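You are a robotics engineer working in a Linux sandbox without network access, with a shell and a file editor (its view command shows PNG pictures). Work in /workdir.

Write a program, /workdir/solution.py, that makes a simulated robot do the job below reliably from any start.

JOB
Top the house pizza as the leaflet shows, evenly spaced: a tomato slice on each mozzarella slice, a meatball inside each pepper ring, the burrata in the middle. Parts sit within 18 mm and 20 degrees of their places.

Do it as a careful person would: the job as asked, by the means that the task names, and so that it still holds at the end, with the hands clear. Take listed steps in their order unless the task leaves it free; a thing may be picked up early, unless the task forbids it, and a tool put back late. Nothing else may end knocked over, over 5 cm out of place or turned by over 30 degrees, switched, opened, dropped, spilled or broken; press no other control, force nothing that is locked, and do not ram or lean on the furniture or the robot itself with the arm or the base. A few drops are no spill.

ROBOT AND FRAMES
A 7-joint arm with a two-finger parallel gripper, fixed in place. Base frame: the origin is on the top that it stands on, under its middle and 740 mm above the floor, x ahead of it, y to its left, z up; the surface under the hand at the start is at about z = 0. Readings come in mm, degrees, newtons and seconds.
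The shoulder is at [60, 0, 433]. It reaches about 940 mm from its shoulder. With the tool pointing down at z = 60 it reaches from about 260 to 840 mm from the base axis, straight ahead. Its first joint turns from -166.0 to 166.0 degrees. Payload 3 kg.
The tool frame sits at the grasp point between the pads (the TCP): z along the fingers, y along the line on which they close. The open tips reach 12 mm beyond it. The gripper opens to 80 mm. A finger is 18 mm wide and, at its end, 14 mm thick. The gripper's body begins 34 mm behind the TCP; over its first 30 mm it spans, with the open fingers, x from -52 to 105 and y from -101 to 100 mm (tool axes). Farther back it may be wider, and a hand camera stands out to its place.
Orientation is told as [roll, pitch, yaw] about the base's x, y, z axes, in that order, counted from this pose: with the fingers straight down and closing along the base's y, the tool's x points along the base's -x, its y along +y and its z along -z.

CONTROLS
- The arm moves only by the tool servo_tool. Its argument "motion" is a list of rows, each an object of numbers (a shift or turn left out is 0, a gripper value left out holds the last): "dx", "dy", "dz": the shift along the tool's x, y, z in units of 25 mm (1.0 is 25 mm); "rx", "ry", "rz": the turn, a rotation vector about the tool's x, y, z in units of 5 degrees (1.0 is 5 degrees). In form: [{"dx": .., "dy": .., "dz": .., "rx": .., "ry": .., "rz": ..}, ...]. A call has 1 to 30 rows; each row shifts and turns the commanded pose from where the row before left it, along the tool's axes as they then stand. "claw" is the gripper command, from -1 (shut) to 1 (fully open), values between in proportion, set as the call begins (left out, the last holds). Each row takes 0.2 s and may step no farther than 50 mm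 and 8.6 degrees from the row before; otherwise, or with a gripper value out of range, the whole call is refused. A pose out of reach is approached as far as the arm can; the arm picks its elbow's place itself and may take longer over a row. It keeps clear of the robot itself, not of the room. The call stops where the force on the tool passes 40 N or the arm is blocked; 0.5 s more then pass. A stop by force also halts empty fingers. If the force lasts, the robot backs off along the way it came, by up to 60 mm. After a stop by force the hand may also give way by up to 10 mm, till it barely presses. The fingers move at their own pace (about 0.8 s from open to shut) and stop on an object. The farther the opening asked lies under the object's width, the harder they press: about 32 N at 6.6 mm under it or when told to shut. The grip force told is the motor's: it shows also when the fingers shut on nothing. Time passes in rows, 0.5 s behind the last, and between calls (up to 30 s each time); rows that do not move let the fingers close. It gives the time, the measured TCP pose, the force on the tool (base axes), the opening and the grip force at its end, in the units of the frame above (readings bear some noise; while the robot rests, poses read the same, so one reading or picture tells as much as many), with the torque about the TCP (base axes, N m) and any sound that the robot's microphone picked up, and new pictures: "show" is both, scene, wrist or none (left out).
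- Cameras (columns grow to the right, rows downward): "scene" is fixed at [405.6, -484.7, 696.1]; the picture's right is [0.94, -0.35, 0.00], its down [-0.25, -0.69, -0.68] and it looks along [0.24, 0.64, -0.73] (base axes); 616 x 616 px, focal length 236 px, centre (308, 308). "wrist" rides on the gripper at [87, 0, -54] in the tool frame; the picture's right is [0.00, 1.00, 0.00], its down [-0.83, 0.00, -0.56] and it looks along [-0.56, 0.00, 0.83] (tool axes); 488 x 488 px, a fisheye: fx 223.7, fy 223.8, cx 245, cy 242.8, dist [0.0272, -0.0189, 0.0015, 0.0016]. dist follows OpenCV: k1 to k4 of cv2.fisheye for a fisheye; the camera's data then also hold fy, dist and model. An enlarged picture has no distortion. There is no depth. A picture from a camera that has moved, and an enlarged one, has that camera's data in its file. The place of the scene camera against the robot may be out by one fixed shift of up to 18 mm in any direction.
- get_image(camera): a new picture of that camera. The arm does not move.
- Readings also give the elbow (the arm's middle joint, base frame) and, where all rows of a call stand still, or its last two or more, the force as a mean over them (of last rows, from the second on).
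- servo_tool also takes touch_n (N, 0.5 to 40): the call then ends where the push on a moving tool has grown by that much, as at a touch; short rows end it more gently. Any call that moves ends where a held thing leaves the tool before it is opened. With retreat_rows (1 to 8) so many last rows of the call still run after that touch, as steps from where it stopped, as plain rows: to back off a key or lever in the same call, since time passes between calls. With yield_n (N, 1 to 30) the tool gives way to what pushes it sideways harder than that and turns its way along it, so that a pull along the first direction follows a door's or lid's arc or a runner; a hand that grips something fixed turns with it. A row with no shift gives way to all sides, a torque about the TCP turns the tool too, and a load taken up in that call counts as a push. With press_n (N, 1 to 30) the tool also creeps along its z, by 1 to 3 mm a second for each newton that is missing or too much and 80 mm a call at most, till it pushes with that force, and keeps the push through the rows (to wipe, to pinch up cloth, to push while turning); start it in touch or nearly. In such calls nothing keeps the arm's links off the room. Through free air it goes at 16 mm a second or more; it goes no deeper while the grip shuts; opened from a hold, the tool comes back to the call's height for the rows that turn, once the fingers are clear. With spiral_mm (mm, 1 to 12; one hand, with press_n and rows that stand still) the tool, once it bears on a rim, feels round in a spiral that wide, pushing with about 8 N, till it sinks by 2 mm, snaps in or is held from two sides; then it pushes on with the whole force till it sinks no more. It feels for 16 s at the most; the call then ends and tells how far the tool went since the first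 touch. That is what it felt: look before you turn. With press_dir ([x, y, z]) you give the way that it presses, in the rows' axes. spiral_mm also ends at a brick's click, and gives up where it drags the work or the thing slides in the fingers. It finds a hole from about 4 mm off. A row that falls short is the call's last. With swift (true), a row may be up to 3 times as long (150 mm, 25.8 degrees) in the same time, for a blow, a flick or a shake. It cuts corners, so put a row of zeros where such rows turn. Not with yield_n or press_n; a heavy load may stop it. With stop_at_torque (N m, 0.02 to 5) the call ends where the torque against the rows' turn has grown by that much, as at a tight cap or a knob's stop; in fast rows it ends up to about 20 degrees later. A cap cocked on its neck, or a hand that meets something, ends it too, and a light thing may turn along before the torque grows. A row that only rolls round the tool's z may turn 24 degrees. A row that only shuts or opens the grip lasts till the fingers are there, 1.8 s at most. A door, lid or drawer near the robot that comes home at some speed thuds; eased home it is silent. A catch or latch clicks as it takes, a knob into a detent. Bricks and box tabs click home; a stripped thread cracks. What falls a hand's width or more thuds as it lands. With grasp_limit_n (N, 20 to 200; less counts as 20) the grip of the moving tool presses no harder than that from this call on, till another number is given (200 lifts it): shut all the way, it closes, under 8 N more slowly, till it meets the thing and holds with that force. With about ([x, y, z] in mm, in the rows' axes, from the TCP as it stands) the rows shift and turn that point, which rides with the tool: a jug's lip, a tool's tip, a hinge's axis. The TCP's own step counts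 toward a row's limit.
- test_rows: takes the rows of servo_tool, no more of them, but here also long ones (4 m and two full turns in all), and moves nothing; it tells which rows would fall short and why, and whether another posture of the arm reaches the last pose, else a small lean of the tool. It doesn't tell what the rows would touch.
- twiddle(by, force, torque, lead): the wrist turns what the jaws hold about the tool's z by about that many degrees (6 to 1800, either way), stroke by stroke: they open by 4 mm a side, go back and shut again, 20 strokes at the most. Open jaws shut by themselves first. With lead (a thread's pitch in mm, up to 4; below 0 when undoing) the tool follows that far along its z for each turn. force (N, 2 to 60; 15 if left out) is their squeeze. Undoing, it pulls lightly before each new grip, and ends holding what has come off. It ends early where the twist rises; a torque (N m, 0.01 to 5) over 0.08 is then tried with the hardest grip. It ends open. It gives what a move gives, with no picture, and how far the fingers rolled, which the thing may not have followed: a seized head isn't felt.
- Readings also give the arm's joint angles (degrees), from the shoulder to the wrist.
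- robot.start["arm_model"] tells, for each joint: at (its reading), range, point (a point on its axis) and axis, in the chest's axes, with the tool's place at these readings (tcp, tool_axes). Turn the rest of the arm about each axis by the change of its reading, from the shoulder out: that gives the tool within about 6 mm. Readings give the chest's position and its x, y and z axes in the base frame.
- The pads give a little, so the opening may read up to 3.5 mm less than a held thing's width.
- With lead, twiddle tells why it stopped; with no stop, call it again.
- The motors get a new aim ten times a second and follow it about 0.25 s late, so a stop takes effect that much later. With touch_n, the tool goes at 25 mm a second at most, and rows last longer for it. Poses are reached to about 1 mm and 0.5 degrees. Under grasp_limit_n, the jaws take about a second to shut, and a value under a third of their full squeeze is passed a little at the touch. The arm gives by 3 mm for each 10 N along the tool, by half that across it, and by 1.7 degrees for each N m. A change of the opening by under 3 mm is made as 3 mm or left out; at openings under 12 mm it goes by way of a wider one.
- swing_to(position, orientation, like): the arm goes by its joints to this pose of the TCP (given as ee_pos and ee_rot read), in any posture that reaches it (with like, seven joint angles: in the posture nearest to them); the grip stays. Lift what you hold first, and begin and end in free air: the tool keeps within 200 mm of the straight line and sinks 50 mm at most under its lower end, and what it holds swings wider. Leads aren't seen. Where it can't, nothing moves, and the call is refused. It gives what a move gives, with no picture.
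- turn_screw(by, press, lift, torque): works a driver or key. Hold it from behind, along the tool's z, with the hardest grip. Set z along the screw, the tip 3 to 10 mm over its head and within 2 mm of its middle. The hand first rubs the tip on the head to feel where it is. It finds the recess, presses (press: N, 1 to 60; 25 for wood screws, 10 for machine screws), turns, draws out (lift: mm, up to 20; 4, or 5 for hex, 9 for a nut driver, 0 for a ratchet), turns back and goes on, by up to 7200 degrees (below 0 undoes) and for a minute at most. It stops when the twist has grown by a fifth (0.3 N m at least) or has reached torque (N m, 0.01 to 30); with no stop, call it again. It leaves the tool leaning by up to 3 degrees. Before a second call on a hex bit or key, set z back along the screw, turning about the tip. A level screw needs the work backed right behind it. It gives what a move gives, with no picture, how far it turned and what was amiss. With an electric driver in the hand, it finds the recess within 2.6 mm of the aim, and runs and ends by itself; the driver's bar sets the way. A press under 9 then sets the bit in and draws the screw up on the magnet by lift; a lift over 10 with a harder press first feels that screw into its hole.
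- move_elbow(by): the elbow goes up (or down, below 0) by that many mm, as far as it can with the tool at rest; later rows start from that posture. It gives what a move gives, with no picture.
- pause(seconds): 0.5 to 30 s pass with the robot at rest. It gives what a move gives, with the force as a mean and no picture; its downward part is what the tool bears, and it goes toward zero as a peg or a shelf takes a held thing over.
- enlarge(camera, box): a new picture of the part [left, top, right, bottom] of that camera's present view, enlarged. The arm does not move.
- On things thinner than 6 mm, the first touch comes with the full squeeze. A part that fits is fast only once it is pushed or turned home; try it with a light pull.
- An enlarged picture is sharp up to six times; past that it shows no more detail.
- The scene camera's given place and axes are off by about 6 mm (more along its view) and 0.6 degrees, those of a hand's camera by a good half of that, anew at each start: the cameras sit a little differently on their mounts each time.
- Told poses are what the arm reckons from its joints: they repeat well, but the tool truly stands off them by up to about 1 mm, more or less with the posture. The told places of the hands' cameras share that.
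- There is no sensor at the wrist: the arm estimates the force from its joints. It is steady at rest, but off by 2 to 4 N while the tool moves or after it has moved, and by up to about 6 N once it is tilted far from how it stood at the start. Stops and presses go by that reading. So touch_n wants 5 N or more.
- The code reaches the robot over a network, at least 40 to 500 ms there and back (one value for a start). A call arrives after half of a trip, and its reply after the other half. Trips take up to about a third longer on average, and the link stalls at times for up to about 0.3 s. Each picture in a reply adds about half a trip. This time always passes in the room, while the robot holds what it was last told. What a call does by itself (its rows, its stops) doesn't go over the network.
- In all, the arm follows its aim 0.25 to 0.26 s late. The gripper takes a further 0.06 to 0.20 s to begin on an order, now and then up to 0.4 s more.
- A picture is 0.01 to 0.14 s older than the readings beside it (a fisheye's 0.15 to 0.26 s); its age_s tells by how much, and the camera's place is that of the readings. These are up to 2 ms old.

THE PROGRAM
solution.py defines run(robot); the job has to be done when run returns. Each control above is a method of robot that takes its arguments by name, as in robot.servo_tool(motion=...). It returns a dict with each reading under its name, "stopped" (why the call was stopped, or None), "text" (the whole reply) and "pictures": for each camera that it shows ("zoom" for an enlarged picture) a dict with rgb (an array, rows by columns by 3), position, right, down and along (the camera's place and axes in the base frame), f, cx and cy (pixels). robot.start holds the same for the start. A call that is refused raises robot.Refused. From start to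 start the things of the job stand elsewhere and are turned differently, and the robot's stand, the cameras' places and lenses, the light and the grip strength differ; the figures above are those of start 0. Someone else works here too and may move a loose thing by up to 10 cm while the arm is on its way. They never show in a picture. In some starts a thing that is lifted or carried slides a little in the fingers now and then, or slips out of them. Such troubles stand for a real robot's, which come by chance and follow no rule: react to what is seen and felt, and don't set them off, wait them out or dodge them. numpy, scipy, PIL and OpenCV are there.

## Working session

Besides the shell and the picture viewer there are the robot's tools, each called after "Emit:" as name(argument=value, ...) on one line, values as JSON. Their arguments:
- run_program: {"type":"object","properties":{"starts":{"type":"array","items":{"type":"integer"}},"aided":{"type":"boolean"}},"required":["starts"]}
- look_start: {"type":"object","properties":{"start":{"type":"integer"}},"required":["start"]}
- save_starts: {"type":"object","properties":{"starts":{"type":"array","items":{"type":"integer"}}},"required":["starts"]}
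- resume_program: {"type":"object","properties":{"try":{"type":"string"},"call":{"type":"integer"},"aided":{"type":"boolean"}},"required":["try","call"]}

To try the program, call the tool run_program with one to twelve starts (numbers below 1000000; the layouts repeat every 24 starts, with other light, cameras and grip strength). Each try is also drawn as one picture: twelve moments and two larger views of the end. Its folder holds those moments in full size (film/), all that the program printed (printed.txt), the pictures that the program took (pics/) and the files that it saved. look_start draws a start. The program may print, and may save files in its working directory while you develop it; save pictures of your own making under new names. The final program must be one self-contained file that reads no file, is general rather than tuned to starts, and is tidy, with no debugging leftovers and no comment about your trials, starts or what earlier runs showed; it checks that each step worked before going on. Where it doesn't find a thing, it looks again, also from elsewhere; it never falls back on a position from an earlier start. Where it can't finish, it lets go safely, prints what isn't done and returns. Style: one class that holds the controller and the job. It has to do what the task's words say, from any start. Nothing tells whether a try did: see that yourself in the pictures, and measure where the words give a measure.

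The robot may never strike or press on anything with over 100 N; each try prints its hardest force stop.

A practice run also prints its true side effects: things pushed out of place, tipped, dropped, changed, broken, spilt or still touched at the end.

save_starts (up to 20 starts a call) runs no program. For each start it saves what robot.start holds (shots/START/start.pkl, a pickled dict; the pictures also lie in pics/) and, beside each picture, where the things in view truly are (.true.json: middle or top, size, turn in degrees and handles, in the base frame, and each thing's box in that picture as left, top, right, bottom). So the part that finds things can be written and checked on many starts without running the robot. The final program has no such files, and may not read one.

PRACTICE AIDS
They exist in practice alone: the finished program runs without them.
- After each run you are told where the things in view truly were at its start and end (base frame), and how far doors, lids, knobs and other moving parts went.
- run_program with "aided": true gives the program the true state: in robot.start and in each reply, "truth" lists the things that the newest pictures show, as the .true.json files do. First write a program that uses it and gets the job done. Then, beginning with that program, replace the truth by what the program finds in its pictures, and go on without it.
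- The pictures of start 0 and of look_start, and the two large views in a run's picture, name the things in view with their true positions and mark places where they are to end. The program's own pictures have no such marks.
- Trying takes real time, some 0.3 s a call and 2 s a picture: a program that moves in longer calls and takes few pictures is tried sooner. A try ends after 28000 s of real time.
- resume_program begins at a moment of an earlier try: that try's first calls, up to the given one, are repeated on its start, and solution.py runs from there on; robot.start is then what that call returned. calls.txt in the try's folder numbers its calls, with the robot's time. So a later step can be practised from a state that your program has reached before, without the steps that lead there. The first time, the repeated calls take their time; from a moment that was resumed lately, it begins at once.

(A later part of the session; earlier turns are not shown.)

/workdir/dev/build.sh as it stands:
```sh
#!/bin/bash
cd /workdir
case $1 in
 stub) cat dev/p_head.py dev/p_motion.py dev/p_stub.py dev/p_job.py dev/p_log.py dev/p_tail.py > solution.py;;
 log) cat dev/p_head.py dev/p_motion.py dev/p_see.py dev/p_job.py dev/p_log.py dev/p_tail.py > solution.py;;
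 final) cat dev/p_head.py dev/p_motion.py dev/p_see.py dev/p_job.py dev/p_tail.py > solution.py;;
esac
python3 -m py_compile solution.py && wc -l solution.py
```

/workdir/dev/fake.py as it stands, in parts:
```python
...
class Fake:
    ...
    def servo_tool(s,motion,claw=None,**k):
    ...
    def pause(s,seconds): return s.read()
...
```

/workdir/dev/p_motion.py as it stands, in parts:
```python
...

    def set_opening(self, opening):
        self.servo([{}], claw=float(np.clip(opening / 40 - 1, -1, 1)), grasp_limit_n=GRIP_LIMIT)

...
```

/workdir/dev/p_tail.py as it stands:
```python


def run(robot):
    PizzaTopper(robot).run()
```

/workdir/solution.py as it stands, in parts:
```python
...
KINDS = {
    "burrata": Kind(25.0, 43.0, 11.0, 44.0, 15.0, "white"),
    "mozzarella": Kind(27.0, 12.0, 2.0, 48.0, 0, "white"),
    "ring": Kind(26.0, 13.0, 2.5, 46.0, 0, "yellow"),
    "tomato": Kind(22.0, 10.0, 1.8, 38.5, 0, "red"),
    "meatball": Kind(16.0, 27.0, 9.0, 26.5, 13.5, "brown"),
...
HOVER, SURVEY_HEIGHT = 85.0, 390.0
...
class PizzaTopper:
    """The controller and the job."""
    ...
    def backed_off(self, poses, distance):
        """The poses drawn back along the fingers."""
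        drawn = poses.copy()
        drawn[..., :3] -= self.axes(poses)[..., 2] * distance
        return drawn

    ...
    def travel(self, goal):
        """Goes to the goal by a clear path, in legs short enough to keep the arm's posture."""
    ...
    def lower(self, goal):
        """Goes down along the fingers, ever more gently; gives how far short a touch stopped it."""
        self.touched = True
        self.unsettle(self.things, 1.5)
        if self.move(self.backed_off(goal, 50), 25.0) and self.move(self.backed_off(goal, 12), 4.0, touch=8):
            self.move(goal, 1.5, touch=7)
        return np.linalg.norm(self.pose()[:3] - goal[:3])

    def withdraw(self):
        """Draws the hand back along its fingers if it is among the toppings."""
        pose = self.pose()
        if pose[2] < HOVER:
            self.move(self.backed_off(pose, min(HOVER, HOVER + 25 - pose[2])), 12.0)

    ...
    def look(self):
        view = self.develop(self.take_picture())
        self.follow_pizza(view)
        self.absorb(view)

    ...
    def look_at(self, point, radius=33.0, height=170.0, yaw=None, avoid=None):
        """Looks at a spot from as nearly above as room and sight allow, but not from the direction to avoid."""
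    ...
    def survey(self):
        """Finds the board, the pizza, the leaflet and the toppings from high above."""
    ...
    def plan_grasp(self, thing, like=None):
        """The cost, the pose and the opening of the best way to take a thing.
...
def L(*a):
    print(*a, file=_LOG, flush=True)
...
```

Emit:
run_program(starts=[14,2,10,9], aided=true)

```text
start 14: the program ran to its end; ended at 694 s after 434 calls; force stops 0; side effects: hp tomato1 broken; picture: runs/022_start14/film.png
truly, at the start (base frame, mm): mozzarella slice middle [670.0, 492.0, 18.0], turned -33.0 degrees; mozzarella slice middle [692.0, 362.0, 18.0], turned -55.0 degrees; mozzarella slice middle [753.0, 299.0, 18.0], turned -96.0 degrees; vine tomato slice middle [460.0, 499.0, 5.0], turned 107.0 degrees; vine tomato slice middle [719.0, 439.0, 17.0], turned 141.0 degrees; vine tomato slice middle [815.0, 361.0, 17.0], turned 6.0 degrees; yellow pepper ring middle [352.0, 147.0, 19.0], turned 2.0 degrees; yellow pepper ring middle [415.0, 85.0, 19.0], turned 85.0 degrees; yellow pepper ring middle [476.0, 22.0, 19.0], turned -138.0 degrees; beef meatball middle [313.0, 216.0, 14.0], turned -123.0 degrees; beef meatball middle [343.0, 42.0, 26.0], turned 122.0 degrees; beef meatball middle [405.0, -11.0, 26.0], turned -112.0 degrees; burrata middle [473.0, -127.0, 26.0], turned -59.0 degrees; sauced pizza middle [562.0, 216.0, 21.0], turned -135.0 degrees; house pizza leaflet middle [792.0, 30.0, 133.0], turned -134.0 degrees; topping board middle [566.0, 212.0, 6.0], turned -135.0 degrees
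truly, at the end (base frame, mm): mozzarella slice middle [492.0, 196.0, 29.0], turned -32.0 degrees; mozzarella slice middle [612.0, 164.0, 29.0], turned -2.0 degrees; mozzarella slice middle [581.0, 285.0, 29.0], turned -93.0 degrees; vine tomato slice middle [612.0, 164.0, 40.0], turned 162.0 degrees; vine tomato slice middle [492.0, 197.0, 40.0], turned 143.0 degrees; vine tomato slice middle [581.0, 284.0, 40.0], turned 16.0 degrees; yellow pepper ring middle [544.0, 146.0, 30.0], turned 19.0 degrees; yellow pepper ring middle [632.0, 234.0, 30.0], turned 52.0 degrees; yellow pepper ring middle [510.0, 267.0, 30.0], turned -52.0 degrees; beef meatball middle [510.0, 266.0, 37.0], turned -122.0 degrees; beef meatball middle [544.0, 145.0, 37.0], turned 120.0 degrees; beef meatball middle [632.0, 233.0, 37.0], turned -112.0 degrees; burrata middle [563.0, 214.0, 45.0], turned -55.0 degrees; sauced pizza middle [562.0, 216.0, 21.0], turned -135.0 degrees; topping board middle [566.0, 212.0, 6.0], turned -135.0 degrees; house pizza leaflet middle [792.0, 30.0, 133.0], turned -134.0 degrees
Setback: the tomato is not in the hand.
The pizza is topped.
END bu2 mo1 mo1 mo1 ri1 ri1 ri1 to1 to2 to1 me2 me1 me2 t 694.1 cpu 35

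start 2: the program ran to its end; ended at 725 s after 440 calls; force stops 0; side effects: none; picture: runs/022_start2/film.png
truly, at the start (base frame, mm): mozzarella slice middle [415.0, -43.0, 6.0], turned 169.0 degrees; mozzarella slice middle [298.0, 133.0, 18.0], turned 125.0 degrees; mozzarella slice middle [237.0, 196.0, 18.0], turned 84.0 degrees; vine tomato slice middle [586.0, 146.0, 5.0], turned -170.0 degrees; vine tomato slice middle [286.0, 38.0, 17.0], turned 73.0 degrees; vine tomato slice middle [175.0, 134.0, 17.0], turned -174.0 degrees; yellow pepper ring middle [638.0, 348.0, 19.0], turned -178.0 degrees; yellow pepper ring middle [575.0, 410.0, 19.0], turned -94.0 degrees; yellow pepper ring middle [494.0, 496.0, 19.0], turned -16.0 degrees; beef meatball middle [656.0, 233.0, 14.0], turned 69.0 degrees; beef meatball middle [647.0, 453.0, 26.0], turned -58.0 degrees; beef meatball middle [624.0, 523.0, 26.0], turned 14.0 degrees; burrata middle [549.0, 608.0, 34.0], turned 169.0 degrees
truly, at the end (base frame, mm): mozzarella slice middle [496.0, 299.0, 29.0], turned 170.0 degrees; mozzarella slice middle [409.0, 209.0, 29.0], turned 125.0 degrees; mozzarella slice middle [376.0, 330.0, 29.0], turned 68.0 degrees; vine tomato slice middle [375.0, 331.0, 40.0], turned 158.0 degrees; vine tomato slice middle [493.0, 300.0, 40.0], turned 60.0 degrees; vine tomato slice middle [408.0, 211.0, 40.0], turned 164.0 degrees; yellow pepper ring middle [355.0, 261.0, 30.0], turned 134.0 degrees; yellow pepper ring middle [445.0, 349.0, 30.0], turned -84.0 degrees; yellow pepper ring middle [479.0, 229.0, 30.0], turned 31.0 degrees; beef meatball middle [478.0, 230.0, 37.0], turned 87.0 degrees; beef meatball middle [354.0, 262.0, 37.0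], turned -59.0 degrees; beef meatball middle [444.0, 350.0, 37.0], turned 11.0 degrees; burrata middle [428.0, 280.0, 45.0], turned 170.0 degrees; sauced pizza middle [428.0, 279.0, 21.0], turned 45.0 degrees; topping board middle [424.0, 283.0, 6.0], turned 45.0 degrees; house pizza leaflet middle [202.0, 453.0, 133.0], turned 44.0 degrees
Setback: the fingers met something at the mozzarella.
Setback: the tomato is not in the hand.
The pizza is topped.
END bu1 mo1 mo1 mo2 ri4 ri1 ri2 to2 to2 to5 me5 me2 me3 t 725.2 cpu 39

start 10: the program ran to its end; ended at 808 s after 468 calls; force stops 0; side effects: hp tomato1 broken; hp tomato3 broken; picture: runs/022_start10/film.png
truly, at the start (base frame, mm): mozzarella slice middle [419.0, 129.0, 18.0], turned 118.0 degrees; mozzarella slice middle [317.0, 155.0, 18.0], turned 170.0 degrees; mozzarella slice middle [229.0, 156.0, 18.0], turned 129.0 degrees; vine tomato slice middle [502.0, 180.0, 5.0], turned 27.0 degrees; vine tomato slice middle [398.0, 44.0, 17.0], turned 109.0 degrees; vine tomato slice middle [229.0, 68.0, 17.0], turned -129.0 degrees; yellow pepper ring middle [405.0, 547.0, 19.0], turned -133.0 degrees; yellow pepper ring middle [317.0, 546.0, 19.0], turned -50.0 degrees; yellow pepper ring middle [229.0, 548.0, 19.0], turned 87.0 degrees; beef meatball middle [476.0, 533.0, 14.0], turned -116.0 degrees; beef meatball middle [337.0, 628.0, 26.0], turned -13.0 degrees; beef meatball middle [109.0, 645.0, 15.0], turned -101.0 degrees; burrata middle [195.0, 630.0, 34.0], turned 90.0 degrees
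truly, at the end (base frame, mm): mozzarella slice middle [231.0, 347.0, 29.0], turned 79.0 degrees; mozzarella slice middle [341.0, 287.0, 29.0], turned -155.0 degrees; mozzarella slice middle [344.0, 412.0, 29.0], turned 127.0 degrees; vine tomato slice middle [344.0, 411.0, 40.0], turned 29.0 degrees; vine tomato slice middle [232.0, 346.0, 40.0], turned 72.0 degrees; vine tomato slice middle [337.0, 284.0, 40.0], turned -145.0 degrees; yellow pepper ring middle [270.0, 288.0, 30.0], turned -163.0 degrees; yellow pepper ring middle [269.0, 412.0, 30.0], turned -27.0 degrees; yellow pepper ring middle [377.0, 348.0, 30.0], turned 162.0 degrees; beef meatball middle [377.0, 348.0, 37.0], turned -118.0 degrees; beef meatball middle [270.0, 288.0, 37.0], turned -14.0 degrees; beef meatball middle [268.0, 412.0, 37.0], turned -44.0 degrees; burrata middle [304.0, 351.0, 45.0], turned 93.0 degrees; sauced pizza middle [305.0, 350.0, 21.0], turned 90.0 degrees; topping board middle [300.0, 350.0, 6.0], turned 90.0 degrees; house pizza leaflet middle [-13.0, 554.0, 133.0], turned 94.0 degrees
The pizza is topped.
END bu1 mo4 mo1 mo3 ri1 ri2 ri0 to4 to5 to3 me1 me2 me1 t 808.0 cpu 43

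start 9: the program ran to its end; ended at 757 s after 475 calls; force stops 0; side effects: none; picture: runs/022_start9/film.png
truly, at the start (base frame, mm): mozzarella slice middle [629.0, 353.0, 18.0], turned 111.0 degrees; mozzarella slice middle [692.0, 291.0, 18.0], turned -55.0 degrees; mozzarella slice middle [753.0, 228.0, 18.0], turned -96.0 degrees; vine tomato slice middle [689.0, 413.0, 17.0], turned 94.0 degrees; vine tomato slice middle [752.0, 352.0, 17.0], turned 152.0 degrees; vine tomato slice middle [793.0, 298.0, 17.0], turned -122.0 degrees; yellow pepper ring middle [309.0, 97.0, 19.0], turned -75.0 degrees; yellow pepper ring middle [415.0, 15.0, 19.0], turned 85.0 degrees; yellow pepper ring middle [494.0, -64.0, 19.0], turned 77.0 degrees; beef meatball middle [397.0, 228.0, 14.0], turned 54.0 degrees; beef meatball middle [343.0, -29.0, 26.0], turned 122.0 degrees; beef meatball middle [438.0, -128.0, 26.0], turned 179.0 degrees; burrata middle [472.0, -205.0, 25.0], turned -153.0 degrees; house pizza leaflet middle [782.0, -43.0, 133.0], turned -137.0 degrees
truly, at the end (base frame, mm): mozzarella slice middle [494.0, 126.0, 29.0], turned 92.0 degrees; mozzarella slice middle [582.0, 214.0, 29.0], turned -52.0 degrees; mozzarella slice middle [614.0, 92.0, 29.0], turned -126.0 degrees; vine tomato slice middle [494.0, 124.0, 40.0], turned 106.0 degrees; vine tomato slice middle [583.0, 214.0, 40.0], turned 149.0 degrees; vine tomato slice middle [613.0, 92.0, 40.0], turned -124.0 degrees; yellow pepper ring middle [511.0, 195.0, 30.0], turned -168.0 degrees; yellow pepper ring middle [633.0, 163.0, 30.0], turned 68.0 degrees; yellow pepper ring middle [544.0, 76.0, 30.0], turned 127.0 degrees; beef meatball middle [511.0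, 195.0, 37.0], turned 55.0 degrees; beef meatball middle [544.0, 75.0, 37.0], turned 128.0 degrees; beef meatball middle [632.0, 161.0, 37.0], turned 176.0 degrees; burrata middle [564.0, 144.0, 45.0], turned -154.0 degrees; sauced pizza middle [562.0, 145.0, 21.0], turned -135.0 degrees; topping board middle [566.0, 141.0, 6.0], turned -135.0 degrees; house pizza leaflet middle [782.0, -43.0, 133.0], turned -137.0 degrees
Setback: the mozzarella is not in the hand.
Setback: the mozzarella is not in the hand.
Setback: the meatball is not in the hand.
The pizza is topped.
END bu2 mo2 mo1 mo2 ri2 ri1 ri1 to2 to2 to3 me3 me1 me1 t 757.1 cpu 39
```

```bash
cd /workdir; for s in 14 10 2 9; do echo == $s; grep -A6 REPEAT runs/022_start$s/log.txt | grep -E "REPEAT|set_opening|wait" | sed 's/cpu=[0-9.]* //; s/-> None//; s/F=.*//; s/  */ /g; s/set_opening//; s/wait ([0-9.]*)//; s/ w=/ /; s/ g=/\//' | tr '\n' ' ' | sed 's/REPEAT/\n/g' | tr -s ' '; echo; done
```

```text
== 14

 47.8/1.8 48.0/2.2 47.8/2.2 47.8/2.4 48.0/2.9 47.8/2.5 (48.0) 47.2/3.2 47.2/3.5 
 47.5/2.1 47.8/1.9 47.5/2.4 47.5/1.8 47.2/2.3 47.0/2.5 (48.0) 47.5/1.8 47.5/2.3 
 47.5/1.7 47.5/2.9 47.5/2.4 47.5/2.3 47.5/2.5 47.5/2.8 (48.0) 41.2/12.4 48.2/0.7 
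 38.5/0.0 38.5/0.1 38.5/0.1 38.5/0.0 38.5/0.0 38.5/0.1 (38.5) 38.5/0.0 38.5/0.1 (35.4) 35.5/0.1 35.5/0.0 (51.0) 50.5/0.0 
 38.0/3.1 38.0/3.1 38.2/2.8 38.2/2.3 38.2/1.8 38.2/2.7 (38.5) 38.0/3.3 38.2/2.5 
 38.8/1.8 38.8/2.1 38.0/2.8 38.0/2.5 37.8/2.2 37.8/2.9 (38.5) 38.2/2.0 38.2/3.0 
 38.0/2.7 38.0/2.8 38.5/2.3 38.5/2.8 32.0/13.3 38.8/0.8 (38.5) 37.5/1.7 37.2/1.1 
== 10

 47.9/2.0 47.9/2.3 47.2/2.4 47.2/2.7 47.2/2.2 47.5/2.4 (48.0) 47.5/2.2 47.5/3.1 
 47.2/2.3 47.2/2.8 47.7/1.7 47.7/2.5 47.5/4.3 47.0/2.7 (48.0) 47.5/2.7 47.5/2.3 
 41.8/13.4 48.5/1.0 47.7/2.9 47.2/2.1 47.5/2.8 47.2/1.6 (48.0) 47.2/2.7 48.1/0.8 
 38.2/2.6 38.2/2.9 39.1/1.7 39.1/2.5 38.4/3.4 38.4/3.0 (38.5) 37.4/30.8 38.2/0.7 
 36.3/4.5 48.1/0.1 39.1/2.8 39.1/2.5 38.9/3.9 38.4/2.8 (38.5) 31.9/11.8 38.6/0.9 (35.5) 35.3/2.9 35.5/2.8 
 37.8/3.1 37.8/3.3 39.1/2.2 39.1/2.3 39.3/2.3 39.1/1.9 (38.5) 38.9/2.2 38.9/2.8 
== 2

 48.3/3.8 48.1/5.8 47.2/2.1 47.2/1.9 43.7/1.1 48.1/1.3 (48.0) 48.1/0.8 48.1/1.1 
 47.9/3.5 47.5/2.3 47.9/2.8 47.7/2.3 47.9/3.6 47.5/2.6 (48.0) 48.1/4.0 47.7/2.9 
 48.5/2.1 48.5/2.5 42.0/9.3 44.9/18.8 48.5/2.7 48.5/2.9 (48.0) 44.5/1.2 48.5/2.0 
 37.8/3.4 38.0/2.8 38.4/0.0 38.9/1.3 36.1/3.4 38.6/0.8 (38.5) 38.9/1.7 38.9/1.0 
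 39.1/4.6 38.4/2.1 33.0/11.9 38.9/1.2 39.1/1.9 38.6/1.4 (38.5) 38.4/7.9 38.9/1.5 (35.3) 35.5/0.0 35.5/0.1 
 39.1/1.8 38.9/0.8 38.6/3.3 38.0/2.0 38.6/2.3 38.6/1.7 (38.5) 39.3/2.0 39.1/1.2 
 39.1/2.5 38.6/2.8 39.3/6.2 38.9/2.3 38.9/3.4 38.4/2.0 (38.5) 39.3/1.6 39.1/2.1 
== 9

 47.6/0.0 47.6/0.1 47.3/0.0 47.3/0.0 49.4/0.0 49.4/0.1 (48.0) 49.7/0.0 49.7/0.0 (46.6) 46.8/0.1 46.8/0.0 (61.0) 60.6/0.0 
 41.9/11.3 41.6/10.6 46.5/2.2 46.3/2.3 46.5/2.1 46.5/1.7 (48.0) 46.5/1.9 46.5/2.2 
 42.1/11.6 48.4/1.3 46.5/2.7 46.3/2.4 46.3/3.1 46.3/2.5 (48.0) 46.3/3.0 47.8/1.6 
 47.3/2.7 47.3/2.5 47.8/2.2 47.6/2.3 48.1/1.1 42.4/12.7 (48.0) 41.9/12.2 41.6/9.4 (44.7) 44.7/0.0 44.7/0.0 (61.0) 60.8/0.1 
 46.5/2.2 46.3/1.1 47.8/0.0 48.4/2.0 46.5/2.0 46.3/2.1 (48.0) 46.3/2.7 48.4/1.2 
 38.0/2.9 38.0/2.9 33.0/13.6 38.5/2.0 33.5/2.7 35.9/22.9 (38.5) 37.2/1.9 37.2/2.3 
 33.0/13.0 38.7/0.4 38.5/3.1 38.0/1.9 37.4/2.5 38.5/1.4 (38.5) 38.0/1.2 37.7/1.1 
 35.6/2.9 38.7/1.1 32.5/12.0 38.5/1.6 36.9/3.3 36.9/2.4 (38.5) 36.9/2.6 36.9/2.3 
```

```bash
cd /workdir/dev; cat > x_grip.py <<'E'


def run(robot):
    c = PizzaTopper(robot); c.survey(); rng = np.random.default_rng(1)
    def so(w, rows=[{}]):
        r = c.reading = robot.servo_tool(motion=rows, claw=float(w / 40 - 1)); return r
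    def s(r): return f"{r['width']}/{r['grasp_force']}"
    for thing in [t for t in c.things if t.kind in ("tomato", "mozzarella")]:
        try:
            c.look_at(thing.centre); _, grasp, opening = c.plan_grasp(thing)
            if grasp is None: continue
            so(opening); c.travel(c.backed_off(grasp, HOVER)); c.look(); _, grasp, opening = c.plan_grasp(thing, like=grasp)
            c.travel(c.backed_off(grasp, HOVER)); c.lower(grasp)
        except Setback: c.withdraw(); continue
        W = 2 * KINDS[thing.kind].radius
        for depth in DEPTHS:
            out = []
            for _ in range(COUNT):
                a = so(W - depth, [{"dx": 0.002}]); b = robot.pause(seconds=0.5); out.append(s(a) + ">" + s(b))
                so(W + rng.uniform(5, 14))
            L("REPEAT", thing.kind[:3], W - depth, *out)
        c.withdraw()
DEPTHS, COUNT = (2.0, 3.0, 4.0), 6
E
bash build.sh log; cat x_grip.py >> ../solution.py
```

```text
1452 solution.py
```

Emit:
run_program(starts=[9,14], aided=true)

```text
start 9: the program ran to its end; ended at 510 s after 404 calls; force stops 1, the hardest at 40 N; side effects: none; picture: runs/023_start9/film.png
truly, at the start (base frame, mm): mozzarella slice middle [629.0, 353.0, 18.0], turned 111.0 degrees; mozzarella slice middle [692.0, 291.0, 18.0], turned -55.0 degrees; mozzarella slice middle [753.0, 228.0, 18.0], turned -96.0 degrees; vine tomato slice middle [689.0, 413.0, 17.0], turned 94.0 degrees; vine tomato slice middle [752.0, 352.0, 17.0], turned 152.0 degrees; vine tomato slice middle [793.0, 298.0, 17.0], turned -122.0 degrees; yellow pepper ring middle [309.0, 97.0, 19.0], turned -75.0 degrees; yellow pepper ring middle [415.0, 15.0, 19.0], turned 85.0 degrees; yellow pepper ring middle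 [494.0, -64.0, 19.0], turned 77.0 degrees; beef meatball middle [397.0, 228.0, 14.0], turned 54.0 degrees; beef meatball middle [343.0, -29.0, 26.0], turned 122.0 degrees; beef meatball middle [438.0, -128.0, 26.0], turned 179.0 degrees; burrata middle [472.0, -205.0, 25.0], turned -153.0 degrees; house pizza leaflet middle [782.0, -43.0, 133.0], turned -137.0 degrees
truly, at the end (base frame, mm): mozzarella slice middle [629.0, 352.0, 18.0], turned 112.0 degrees; mozzarella slice middle [734.0, 277.0, 18.0], turned -59.0 degrees; mozzarella slice middle [753.0, 226.0, 18.0], turned -102.0 degrees; vine tomato slice middle [689.0, 412.0, 17.0], turned 94.0 degrees; vine tomato slice middle [752.0, 351.0, 17.0], turned 154.0 degrees; vine tomato slice middle [796.0, 298.0, 17.0], turned -124.0 degrees; yellow pepper ring middle [309.0, 97.0, 19.0], turned -75.0 degrees; yellow pepper ring middle [415.0, 15.0, 19.0], turned 85.0 degrees; yellow pepper ring middle [494.0, -64.0, 19.0], turned 77.0 degrees; beef meatball middle [397.0, 228.0, 14.0], turned 54.0 degrees; beef meatball middle [343.0, -29.0, 26.0], turned 122.0 degrees; beef meatball middle [438.0, -128.0, 26.0], turned 179.0 degrees; burrata middle [473.0, -205.0, 24.0], turned -152.0 degrees; sauced pizza middle [562.0, 145.0, 21.0], turned -135.0 degrees; topping board middle [566.0, 141.0, 6.0], turned -135.0 degrees; house pizza leaflet middle [782.0, -43.0, 133.0], turned -137.0 degrees

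start 14: the program ran to its end; ended at 513 s after 407 calls; force stops 0; side effects: hp tomato2 broken; picture: runs/023_start14/film.png
truly, at the start (base frame, mm): mozzarella slice middle [670.0, 492.0, 18.0], turned -33.0 degrees; mozzarella slice middle [692.0, 362.0, 18.0], turned -55.0 degrees; mozzarella slice middle [753.0, 299.0, 18.0], turned -96.0 degrees; vine tomato slice middle [460.0, 499.0, 5.0], turned 107.0 degrees; vine tomato slice middle [719.0, 439.0, 17.0], turned 141.0 degrees; vine tomato slice middle [815.0, 361.0, 17.0], turned 6.0 degrees; yellow pepper ring middle [352.0, 147.0, 19.0], turned 2.0 degrees; yellow pepper ring middle [415.0, 85.0, 19.0], turned 85.0 degrees; yellow pepper ring middle [476.0, 22.0, 19.0], turned -138.0 degrees; beef meatball middle [313.0, 216.0, 14.0], turned -123.0 degrees; beef meatball middle [343.0, 42.0, 26.0], turned 122.0 degrees; beef meatball middle [405.0, -11.0, 26.0], turned -112.0 degrees; burrata middle [473.0, -127.0, 26.0], turned -59.0 degrees; sauced pizza middle [562.0, 216.0, 21.0], turned -135.0 degrees; house pizza leaflet middle [792.0, 30.0, 133.0], turned -134.0 degrees; topping board middle [566.0, 212.0, 6.0], turned -135.0 degrees
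truly, at the end (base frame, mm): mozzarella slice middle [673.0, 490.0, 18.0], turned -26.0 degrees; mozzarella slice middle [691.0, 362.0, 18.0], turned -57.0 degrees; mozzarella slice middle [753.0, 299.0, 18.0], turned -94.0 degrees; vine tomato slice middle [458.0, 499.0, 5.0], turned 108.0 degrees; vine tomato slice middle [720.0, 439.0, 17.0], turned 146.0 degrees; vine tomato slice middle [816.0, 361.0, 17.0], turned 4.0 degrees; yellow pepper ring middle [352.0, 147.0, 19.0], turned 2.0 degrees; yellow pepper ring middle [415.0, 85.0, 19.0], turned 85.0 degrees; yellow pepper ring middle [476.0, 22.0, 19.0], turned -138.0 degrees; beef meatball middle [313.0, 216.0, 14.0], turned -123.0 degrees; beef meatball middle [343.0, 42.0, 26.0], turned 122.0 degrees; beef meatball middle [405.0, -11.0, 26.0], turned -112.0 degrees; burrata middle [473.0, -127.0, 26.0], turned -62.0 degrees; sauced pizza middle [562.0, 216.0, 21.0], turned -135.0 degrees; topping board middle [566.0, 212.0, 6.0], turned -135.0 degrees
```

```bash
cd /workdir; for s in 9 14; do echo == $s; grep -h REPEAT runs/023_start$s/log.txt | cut -c8- | sort -s -k1,2; done
```

```text
== 9
moz 50.0 48.6/2.9>49.9/1.4 49.1/1.4>49.1/2.1 48.6/2.8>50.4/2.2 43.7/9.4>49.7/2.3 50.2/2.1>50.2/1.6 43.4/9.7>48.4/23.8
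moz 50.0 50.2/0.1>50.2/0.0 50.2/0.2>50.2/0.1 50.2/0.8>49.9/0.1 49.9/0.3>49.9/0.0 49.9/0.4>49.9/0.1 49.9/0.3>49.9/0.0
moz 50.0 48.6/2.1>48.4/2.0 48.6/2.6>48.4/2.0 48.6/1.8>48.6/2.1 50.2/1.9>49.9/1.2 43.9/11.2>50.2/0.7 48.9/1.9>48.9/1.8
moz 51.0 50.7/2.0>50.2/0.8 50.2/1.4>50.2/0.9 50.2/1.3>50.2/1.4 50.2/1.1>50.2/0.7 50.2/0.7>50.2/0.7 50.2/0.8>50.2/1.1
moz 51.0 50.7/0.2>50.7/0.8 50.7/0.3>50.7/0.6 51.5/0.5>51.5/1.1 51.5/0.0>51.5/0.5 51.5/0.6>51.5/0.8 51.2/0.0>51.2/0.8
moz 51.0 51.2/0.6>51.0/0.7 50.2/0.7>49.9/1.2 50.7/1.7>50.2/1.0 49.9/1.5>49.9/1.5 51.2/1.7>51.0/0.3 50.2/1.2>50.2/1.6
moz 52.0 50.4/1.6>50.4/1.1 51.7/0.6>52.0/1.0 50.7/1.3>50.4/1.0 50.4/1.0>50.4/1.1 50.4/1.2>50.4/0.4 50.4/1.7>50.2/0.7
moz 52.0 52.0/1.3>52.0/0.2 52.0/0.6>52.0/0.1 51.7/0.6>51.7/0.5 52.0/0.6>52.0/1.0 51.7/0.0>51.7/0.1 52.8/0.9>52.8/1.2
moz 52.0 52.0/0.7>52.0/0.4 50.7/1.1>50.7/1.2 51.7/0.9>51.7/0.1 52.0/1.1>52.0/1.0 50.7/1.4>50.4/1.3 51.7/1.3>51.7/0.6
tom 40.0 34.1/10.9>40.0/1.2 39.0/1.6>39.0/1.3 39.3/1.3>39.3/1.0 39.0/0.4>39.0/1.2 39.0/0.8>39.0/1.4 39.0/1.2>39.0/1.8
tom 40.0 34.3/12.1>40.3/1.4 40.0/0.1>35.6/15.7 40.0/1.3>40.0/1.0 40.0/0.8>40.0/2.1 39.5/1.7>39.3/1.6 39.5/1.7>39.3/1.4
tom 40.0 36.4/2.0>39.8/5.1 40.0/1.3>40.0/1.0 33.5/10.1>39.8/0.3 39.5/2.7>39.0/1.2 39.0/1.4>39.0/1.6 33.5/10.7>40.3/1.4
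tom 41.0 40.3/2.2>40.3/1.2 40.3/0.9>40.3/1.0 40.3/1.5>40.3/1.0 40.3/1.7>40.3/1.3 40.3/2.3>39.8/1.5 40.3/1.4>40.3/1.2
tom 41.0 40.3/0.9>40.0/1.3 40.6/2.4>40.0/1.3 40.0/2.1>39.8/1.1 40.3/0.9>40.0/1.5 40.3/1.1>40.0/1.1 40.0/1.7>39.8/1.5
tom 41.0 40.6/1.8>40.3/1.7 40.3/1.4>40.0/1.7 40.3/1.5>40.0/1.2 40.3/0.8>40.3/1.2 40.3/1.3>40.3/1.9 35.6/2.6>41.1/1.2
tom 42.0 42.1/0.6>42.1/0.7 40.6/2.4>40.3/1.3 40.3/1.1>40.3/1.2 40.6/1.5>40.3/0.9 40.6/1.0>40.3/0.7 40.6/1.3>40.3/1.1
tom 42.0 40.6/2.1>40.3/0.8 40.3/1.1>40.3/1.0 40.8/2.4>40.3/1.2 40.6/2.2>40.3/1.2 40.3/1.1>40.3/0.8 40.3/1.3>40.3/1.1
tom 42.0 40.3/1.2>40.3/1.1 42.4/0.2>40.8/2.6 40.3/1.3>40.3/1.6 40.6/1.4>40.3/1.1 40.3/1.0>40.3/1.1 40.3/1.3>40.3/0.5
== 14
moz 50.0 49.5/1.5>49.5/2.7 49.8/3.0>49.8/3.1 50.2/2.8>50.5/2.6 49.5/2.3>49.5/2.5 42.5/10.9>50.2/1.3 49.5/2.7>49.5/2.6
moz 50.0 49.0/1.8>49.0/2.0 50.0/1.6>50.0/1.1 48.5/3.7>50.0/0.4 49.0/0.9>49.0/1.6 49.2/1.2>49.2/0.9 49.0/1.1>49.0/1.5
moz 50.0 50.0/1.7>50.0/0.6 50.2/1.0>50.2/1.2 49.5/2.5>46.2/22.1 49.5/0.9>49.5/0.8 49.2/1.4>49.0/1.5 49.2/1.5>49.2/1.1
moz 51.0 50.0/1.9>49.8/1.7 49.8/2.0>49.8/2.7 51.5/1.9>51.2/2.3 50.0/3.1>50.0/2.1 49.8/1.9>49.8/2.1 51.2/1.9>51.2/2.0
moz 51.0 51.0/0.4>51.2/1.0 50.0/0.8>50.0/0.7 50.2/1.6>50.0/1.3 49.8/1.7>49.8/1.1 51.0/0.9>51.0/1.4 51.0/0.7>51.0/0.7
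moz 51.0 50.5/1.1>50.5/0.9 50.8/1.0>50.8/0.6 51.0/0.6>51.0/0.7 51.0/0.7>51.0/0.3 50.5/0.3>50.5/1.4 49.8/1.9>49.5/1.3
moz 52.0 52.2/1.8>52.2/1.1 50.5/1.9>50.2/1.6 50.2/0.9>50.2/1.0 50.5/2.2>53.2/0.0 50.5/1.9>53.2/0.1 50.0/1.6>53.0/0.0
moz 52.0 50.5/1.9>50.5/1.4 50.8/1.3>50.8/0.7 52.0/1.1>52.0/0.9 52.0/0.7>52.0/0.9 50.8/2.0>50.8/1.0 52.0/1.3>52.0/0.8
moz 52.0 52.2/1.4>52.0/1.4 50.2/0.5>50.2/1.0 50.5/1.8>50.5/0.8 50.8/1.3>50.5/1.1 51.8/0.9>51.8/0.9 52.0/0.6>52.0/0.7
tom 40.0 40.2/1.5>40.2/1.7 32.5/10.0>40.0/0.6 40.0/0.7>40.0/0.0 40.2/0.5>40.2/0.6 40.5/0.3>40.2/0.8 40.2/0.1>40.2/0.6
tom 40.0 38.2/0.7>38.2/0.7 38.5/2.1>41.2/0.2 38.2/1.4>38.2/1.2 38.2/1.2>41.2/0.0 41.2/0.0>39.5/0.9 39.8/0.9>39.8/1.5
tom 40.0 36.0/4.0>36.0/24.1 38.8/2.2>38.8/1.6 39.8/0.4>40.0/1.0 40.0/1.3>40.0/1.1 38.5/2.8>38.5/1.8 38.5/1.5>38.5/1.4
tom 41.0 40.8/0.8>40.8/1.1 41.0/1.4>41.0/1.3 40.0/1.4>40.0/1.9 39.8/2.3>39.8/2.2 41.0/1.1>41.0/1.4 40.0/1.9>40.0/1.2
tom 41.0 41.0/0.7>41.0/0.0 41.0/0.3>41.0/0.1 41.2/0.1>41.2/0.1 41.2/0.1>41.2/0.0 41.2/0.1>41.2/0.0 41.2/0.0>41.2/0.0
tom 41.0 40.5/1.2>40.5/1.2 40.0/1.7>40.0/1.9 39.8/1.5>39.8/1.3 41.0/1.4>41.0/1.1 40.5/1.2>40.5/0.7 40.0/1.4>40.0/1.7
tom 42.0 40.8/2.2>40.5/1.3 41.8/0.8>41.8/0.2 41.8/0.7>41.8/0.4 42.0/1.1>42.0/0.8 40.2/1.6>40.2/1.6 40.8/1.8>40.5/1.6
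tom 42.0 40.5/2.2>43.2/0.1 40.2/1.6>43.0/0.0 40.2/1.5>43.0/0.0 43.0/0.1>36.2/16.6 41.8/0.2>41.8/0.1 42.0/0.6>42.0/0.1
tom 42.0 41.8/0.3>42.0/0.6 42.0/1.1>42.0/0.8 40.2/1.2>40.2/1.1 40.8/1.3>40.8/1.6 42.0/1.0>42.0/0.7 42.0/0.4>42.0/1.4
```

```bash
cd /workdir; grep -E "stop:|lower" runs/023_start9/log.txt | sed 's/  */ /g' | cut -c1-200 | head; echo; for s in 2 9; do echo == $s; grep -B7 -A4 -E "PRINT Setback" runs/022_start$s/log.txt | grep -vE "route|plan_|  ! |REPEAT|straighten|> look_at" | sed 's/  */ /g; s/cpu=[0-9.]* //; s/-> None//' | cut -c1-175; done; echo == 10; grep -E "TIPPED|> pick \(<meat|lower|NEW|OFF" runs/022_start10/log.txt | sed 's/  */ /g; s/cpu=[0-9.]* //' | cut -c1-150 | tail -22
```

```text
 lower ([753.4, 226.8, 26.0, 45.0, 0.0, 0.0]) -> 0.5 cpu=0.0 w=68.1 g=0.2 F=[-0.3, 0.1, 1.3] j=[19, 70, -1, 69, 1, 41, -27]
 stop: stopped in row 7: the force on the tool changed by as much as was asked; the commanded pos [692.1, 290.0, 34.5, 52.6, -0.1, -0.4] [23.5, 62.2, 1.3, 82.7, -2.5, 34.9, -26.3] [-0.7, 0.6, 2.3]
 lower ([692.1, 289.9, 26.0, 52.5, 0.0, 0.0]) -> 8.5 cpu=0.0 w=67.6 g=0.1 F=[-0.7, 0.6, 2.3] j=[24, 62, 1, 83, -2, 35, -26]
 lower ([628.8, 351.3, 26.0, 60.0, 0.0, 0.0]) -> 0.6 cpu=0.0 w=66.8 g=0.1 F=[-0.2, -0.1, 0.6] j=[28, 60, 4, 90, -6, 31, -25]
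 lower ([752.6, 350.5, 26.9, 142.5, 8.0, 0.0]) -> 1.8 cpu=0.0 w=57.7 g=0.1 F=[-0.2, 0.0, 2.6] j=[22, 82, 13, 46, -26, 51, -103]
 lower ([688.9, 411.2, 25.8, 60.0, 0.0, 0.0]) -> 0.5 cpu=0.0 w=58.0 g=0.1 F=[-0.5, -0.7, 0.4] j=[30, 75, 5, 58, -6, 48, -24]
 lower ([790.7, 297.0, 26.9, 180.0, 8.0, 0.0]) -> 1.1 cpu=0.0 w=58.2 g=0.1 F=[1.3, -0.3, 1.0] j=[13, 83, 19, 47, -30, 46, -146]

== 2
 picture 10 pick/look [243.3, 206.9, 111.8, 52.8, 8.2, -0.2]
 stop: stopped in row 5: the force on the tool changed by as much as was asked; the commanded pos [237.0, 198.8, 36.3, 52.7, 8.2, -0.1] [50.0, 35.1, -0.8, 163.0, 0.9, -9.8, -4
 lower ([236.1, 197.3, 27.1, 52.5, 8.0, 0.0]) -> 9.3 w=68.5 g=0.8 F=[-0.3, -0.3, 4.1] j=[50, 35, -1, 163, 1, -10, -4]
 ! pick Setback the fingers met something at the mozzarella
PRINT Setback: the fingers met something at the mozzarella.
 picture 11 look [242.6, 206.5, 109.4, 52.7, 8.3, -0.2]
 FORGOT <mozzarella [236.1, 197.3, 18.0]> err [6.1, -40.7, -0.0, 0.0]
 NEW <mozzarella [229.5, 240.2, 18.0]> err [-0.5, 2.2, -0.0, 0.0]
--
 check_hold ()  w=38.9 g=1.5 F=[0.4, 0.3, 3.3]
 stop: stopped in row 4: the held thing left the tool; the commanded pose is now the measured one [299.6, 44.7, 83.0, 22.6, 14.9, -0.1] [16.3, 21.3, -5.9, 167.9, -10.4, 5.6, -
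 set_opening (35.3)  w=35.5 g=0.0 F=[0.8, 1.0, 1.8]
 wait (1.0)  w=35.5 g=0.1 F=[0.8, 1.0, 1.8]
 set_opening (51.0)  w=51.4 g=0.1 F=[0.8, 1.0, 1.8]
 ! pick Setback the tomato is not in the hand
PRINT Setback: the tomato is not in the hand.
 picture 42 look [305.6, 47.0, 108.9, 22.6, 15.0, -0.1]
 NEW <tomato [289.5, 41.3, 17.0]> err [-0.5, 1.3, 0.0, 0.0]
== 9
 set_opening (48.0)  w=49.7 g=0.0 F=[-0.5, -0.6, -0.2]
 wait (2.0)  w=49.7 g=0.0 F=[-0.4, -0.7, -0.3]
 set_opening (46.6)  w=46.8 g=0.1 F=[-0.4, -0.6, -0.2]
 wait (1.0)  w=46.8 g=0.0 F=[-0.4, -0.6, -0.2]
 set_opening (61.0)  w=60.6 g=0.0 F=[-0.5, -0.6, -0.2]
 ! pick Setback the mozzarella is not in the hand
PRINT Setback: the mozzarella is not in the hand.
 picture 11 look [753.2, 226.5, 110.2, 45.2, 0.1, 0.3]
 NEW <mozzarella [751.7, 172.2, 18.0]> err [-1.3, -1.8, -0.0, 0.0]
--
 wait (2.0)  w=41.6 g=9.4 F=[-0.4, 0.4, 0.5]
 check_hold ()  w=41.6 g=9.4 F=[-0.4, 0.4, 0.5]
 set_opening (44.7)  w=44.7 g=0.0 F=[-0.2, 0.4, 0.0]
 wait (1.0)  w=44.7 g=0.0 F=[-0.3, 0.4, 0.0]
 set_opening (61.0)  w=60.8 g=0.1 F=[-0.2, 0.4, 0.0]
 ! pick Setback the mozzarella is not in the hand
PRINT Setback: the mozzarella is not in the hand.
 picture 22 look [628.9, 350.3, 110.8, 60.2, 0.0, -0.1]
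 NEW <mozzarella [629.2, 349.6, 18.0]> err [0.2, -3.4, 0.0, 0.0]
 > pick (<mozzarella [629.2, 349.6, 18.0]>) t=260.8
--
 check_hold ()  w=28.6 g=13.7 F=[-0.3, -0.1, 2.2]
 stop: stopped in row 4: the held thing left the tool; the commanded pose is now the measured one [351.5, -26.1, 96.7, 22.5, 8.1, 0.1] [5.8, 19.9, -9.4, 165.4, -6.1, 2.3, -19.
 set_opening (23.7)  w=23.9 g=0.1 F=[0.0, 1.0, 1.4]
 wait (1.0)  w=23.9 g=0.1 F=[0.0, 1.0, 1.4]
 set_opening (39.0)  w=38.7 g=0.0 F=[0.0, 0.9, 1.4]
 ! pick Setback the meatball is not in the hand
PRINT Setback: the meatball is not in the hand.
 picture 53 look [351.4, -26.2, 96.5, 22.4, 8.1, 0.1]
 NEW <meatball [344.6, -31.1, 25.5]> err [-0.4, -2.1, -0.5, 0.0]
== 10
 lower ([501.6, 179.1, 13.8, 52.5, 0.0, 0.0]) -> 0.2 w=58.2 g=0.1 F=[-1.4, 1.1, -0.1] j=[25, 45, -1, 131, 8, 4, -37]
 lower ([342.9, 410.4, 49.0, 54.0, 0.1, -0.1]) -> 0.3 w=35.5 g=3.1 F=[-1.3, 0.5, -0.3] j=[58, 40, -2, 130, 5, 10, -2]
 lower ([397.1, 42.3, 25.8, 37.5, 0.0, 0.0]) -> 0.3 w=58.4 g=0.0 F=[0.6, 1.2, 1.9] j=[4, 40, 6, 154, 15, -14, -43]
 lower ([230.2, 345.9, 48.8, 0.0, 0.1, 0.1]) -> 1.1 w=38.9 g=2.2 F=[-0.1, 1.4, -0.7] j=[65, 35, 3, 150, 18, -4, 49]
 > pick (<meatball [108.4, 644.2, 13.5]>) t=562.4
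 TIPPED <meatball [109.0, 643.7, 15.4]> [-1.0, -0.1, 0.0] err [-0.0, -1.3, 0.4, 104.0]
 TIPPED <meatball [109.1, 643.8, 15.4]> [-1.0, -0.1, 0.0] err [0.1, -1.2, 0.4, 104.0]
 lower ([110.2, 644.0, 22.8, 187.5, -8.0, 0.0]) -> 0.1 w=46.0 g=0.1 F=[-0.3, 2.1, -1.2] j=[76, 58, 9, 94, 0, 30, -107]
 lower ([183.7, 638.5, 35.0, 186.0, -32.0, 0.1]) -> 0.6 w=28.6 g=13.0 F=[-0.5, 3.0, 2.1] j=[58, 65, 19, 82, 14, 52, -128]
 > pick (<meatball [475.8, 531.4, 13.5]>) t=612.2
 lower ([475.3, 531.7, 21.0, 7.5, 0.0, 0.0]) -> 0.5 w=45.6 g=0.0 F=[1.6, 2.0, -0.9] j=[55, 61, -3, 87, 6, 32, 41]
 lower ([376.4, 346.7, 49.5, 6.0, 0.3, 0.0]) -> 0.9 w=29.0 g=14.0 F=[1.1, -1.0, 0.8] j=[50, 38, -1, 135, 8, 7, 36]
 > pick (<meatball [181.0, 637.2, 25.5]>) t=660.5
 TIPPED <meatball [179.2, 636.3, 27.4]> [-1.0, 0.0, 0.0] err [-0.8, -2.7, 0.4, 80.0]
 lower ([178.2, 636.3, 34.8, 0.0, -8.0, 0.0]) -> 1.9 w=46.0 g=0.0 F=[0.7, -1.2, -0.2] j=[91, 56, -11, 98, 3, 26, 82]
 lower ([185.4, 638.1, 31.6, 0.0, 52.0, 0.0]) -> 1.4 w=29.0 g=10.9 F=[0.0, 2.2, 1.7] j=[54, 73, 19, 71, 30, 67, 44]
 > pick (<meatball [185.2, 637.0, 25.5]>) t=714.9
 lower ([185.5, 636.6, 33.0, 112.5, 0.0, 0.0]) -> 0.5 w=46.0 g=0.2 F=[0.3, 0.9, 1.3] j=[67, 57, 12, 96, -21, 29, -21]
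 lower ([269.1, 410.4, 49.6, 114.0, 0.2, 0.1]) -> 1.2 w=29.2 g=11.5 F=[-2.3, 0.5, 0.5] j=[52, 38, 5, 136, -29, 7, -29]
 > pick (<meatball [337.0, 626.5, 25.5]>) t=760.2
 lower ([336.8, 626.1, 33.0, 97.5, 0.0, 0.0]) -> 0.8 w=46.2 g=0.1 F=[0.6, -0.1, 2.1] j=[56, 62, 11, 85, -17, 35, -22]
 lower ([269.8, 286.0, 49.6, 96.0, 0.1, 0.1]) -> 0.1 w=29.0 g=10.4 F=[-0.8, 1.5, 0.5] j=[55, 34, -7, 153, -28, -8, -19]
```

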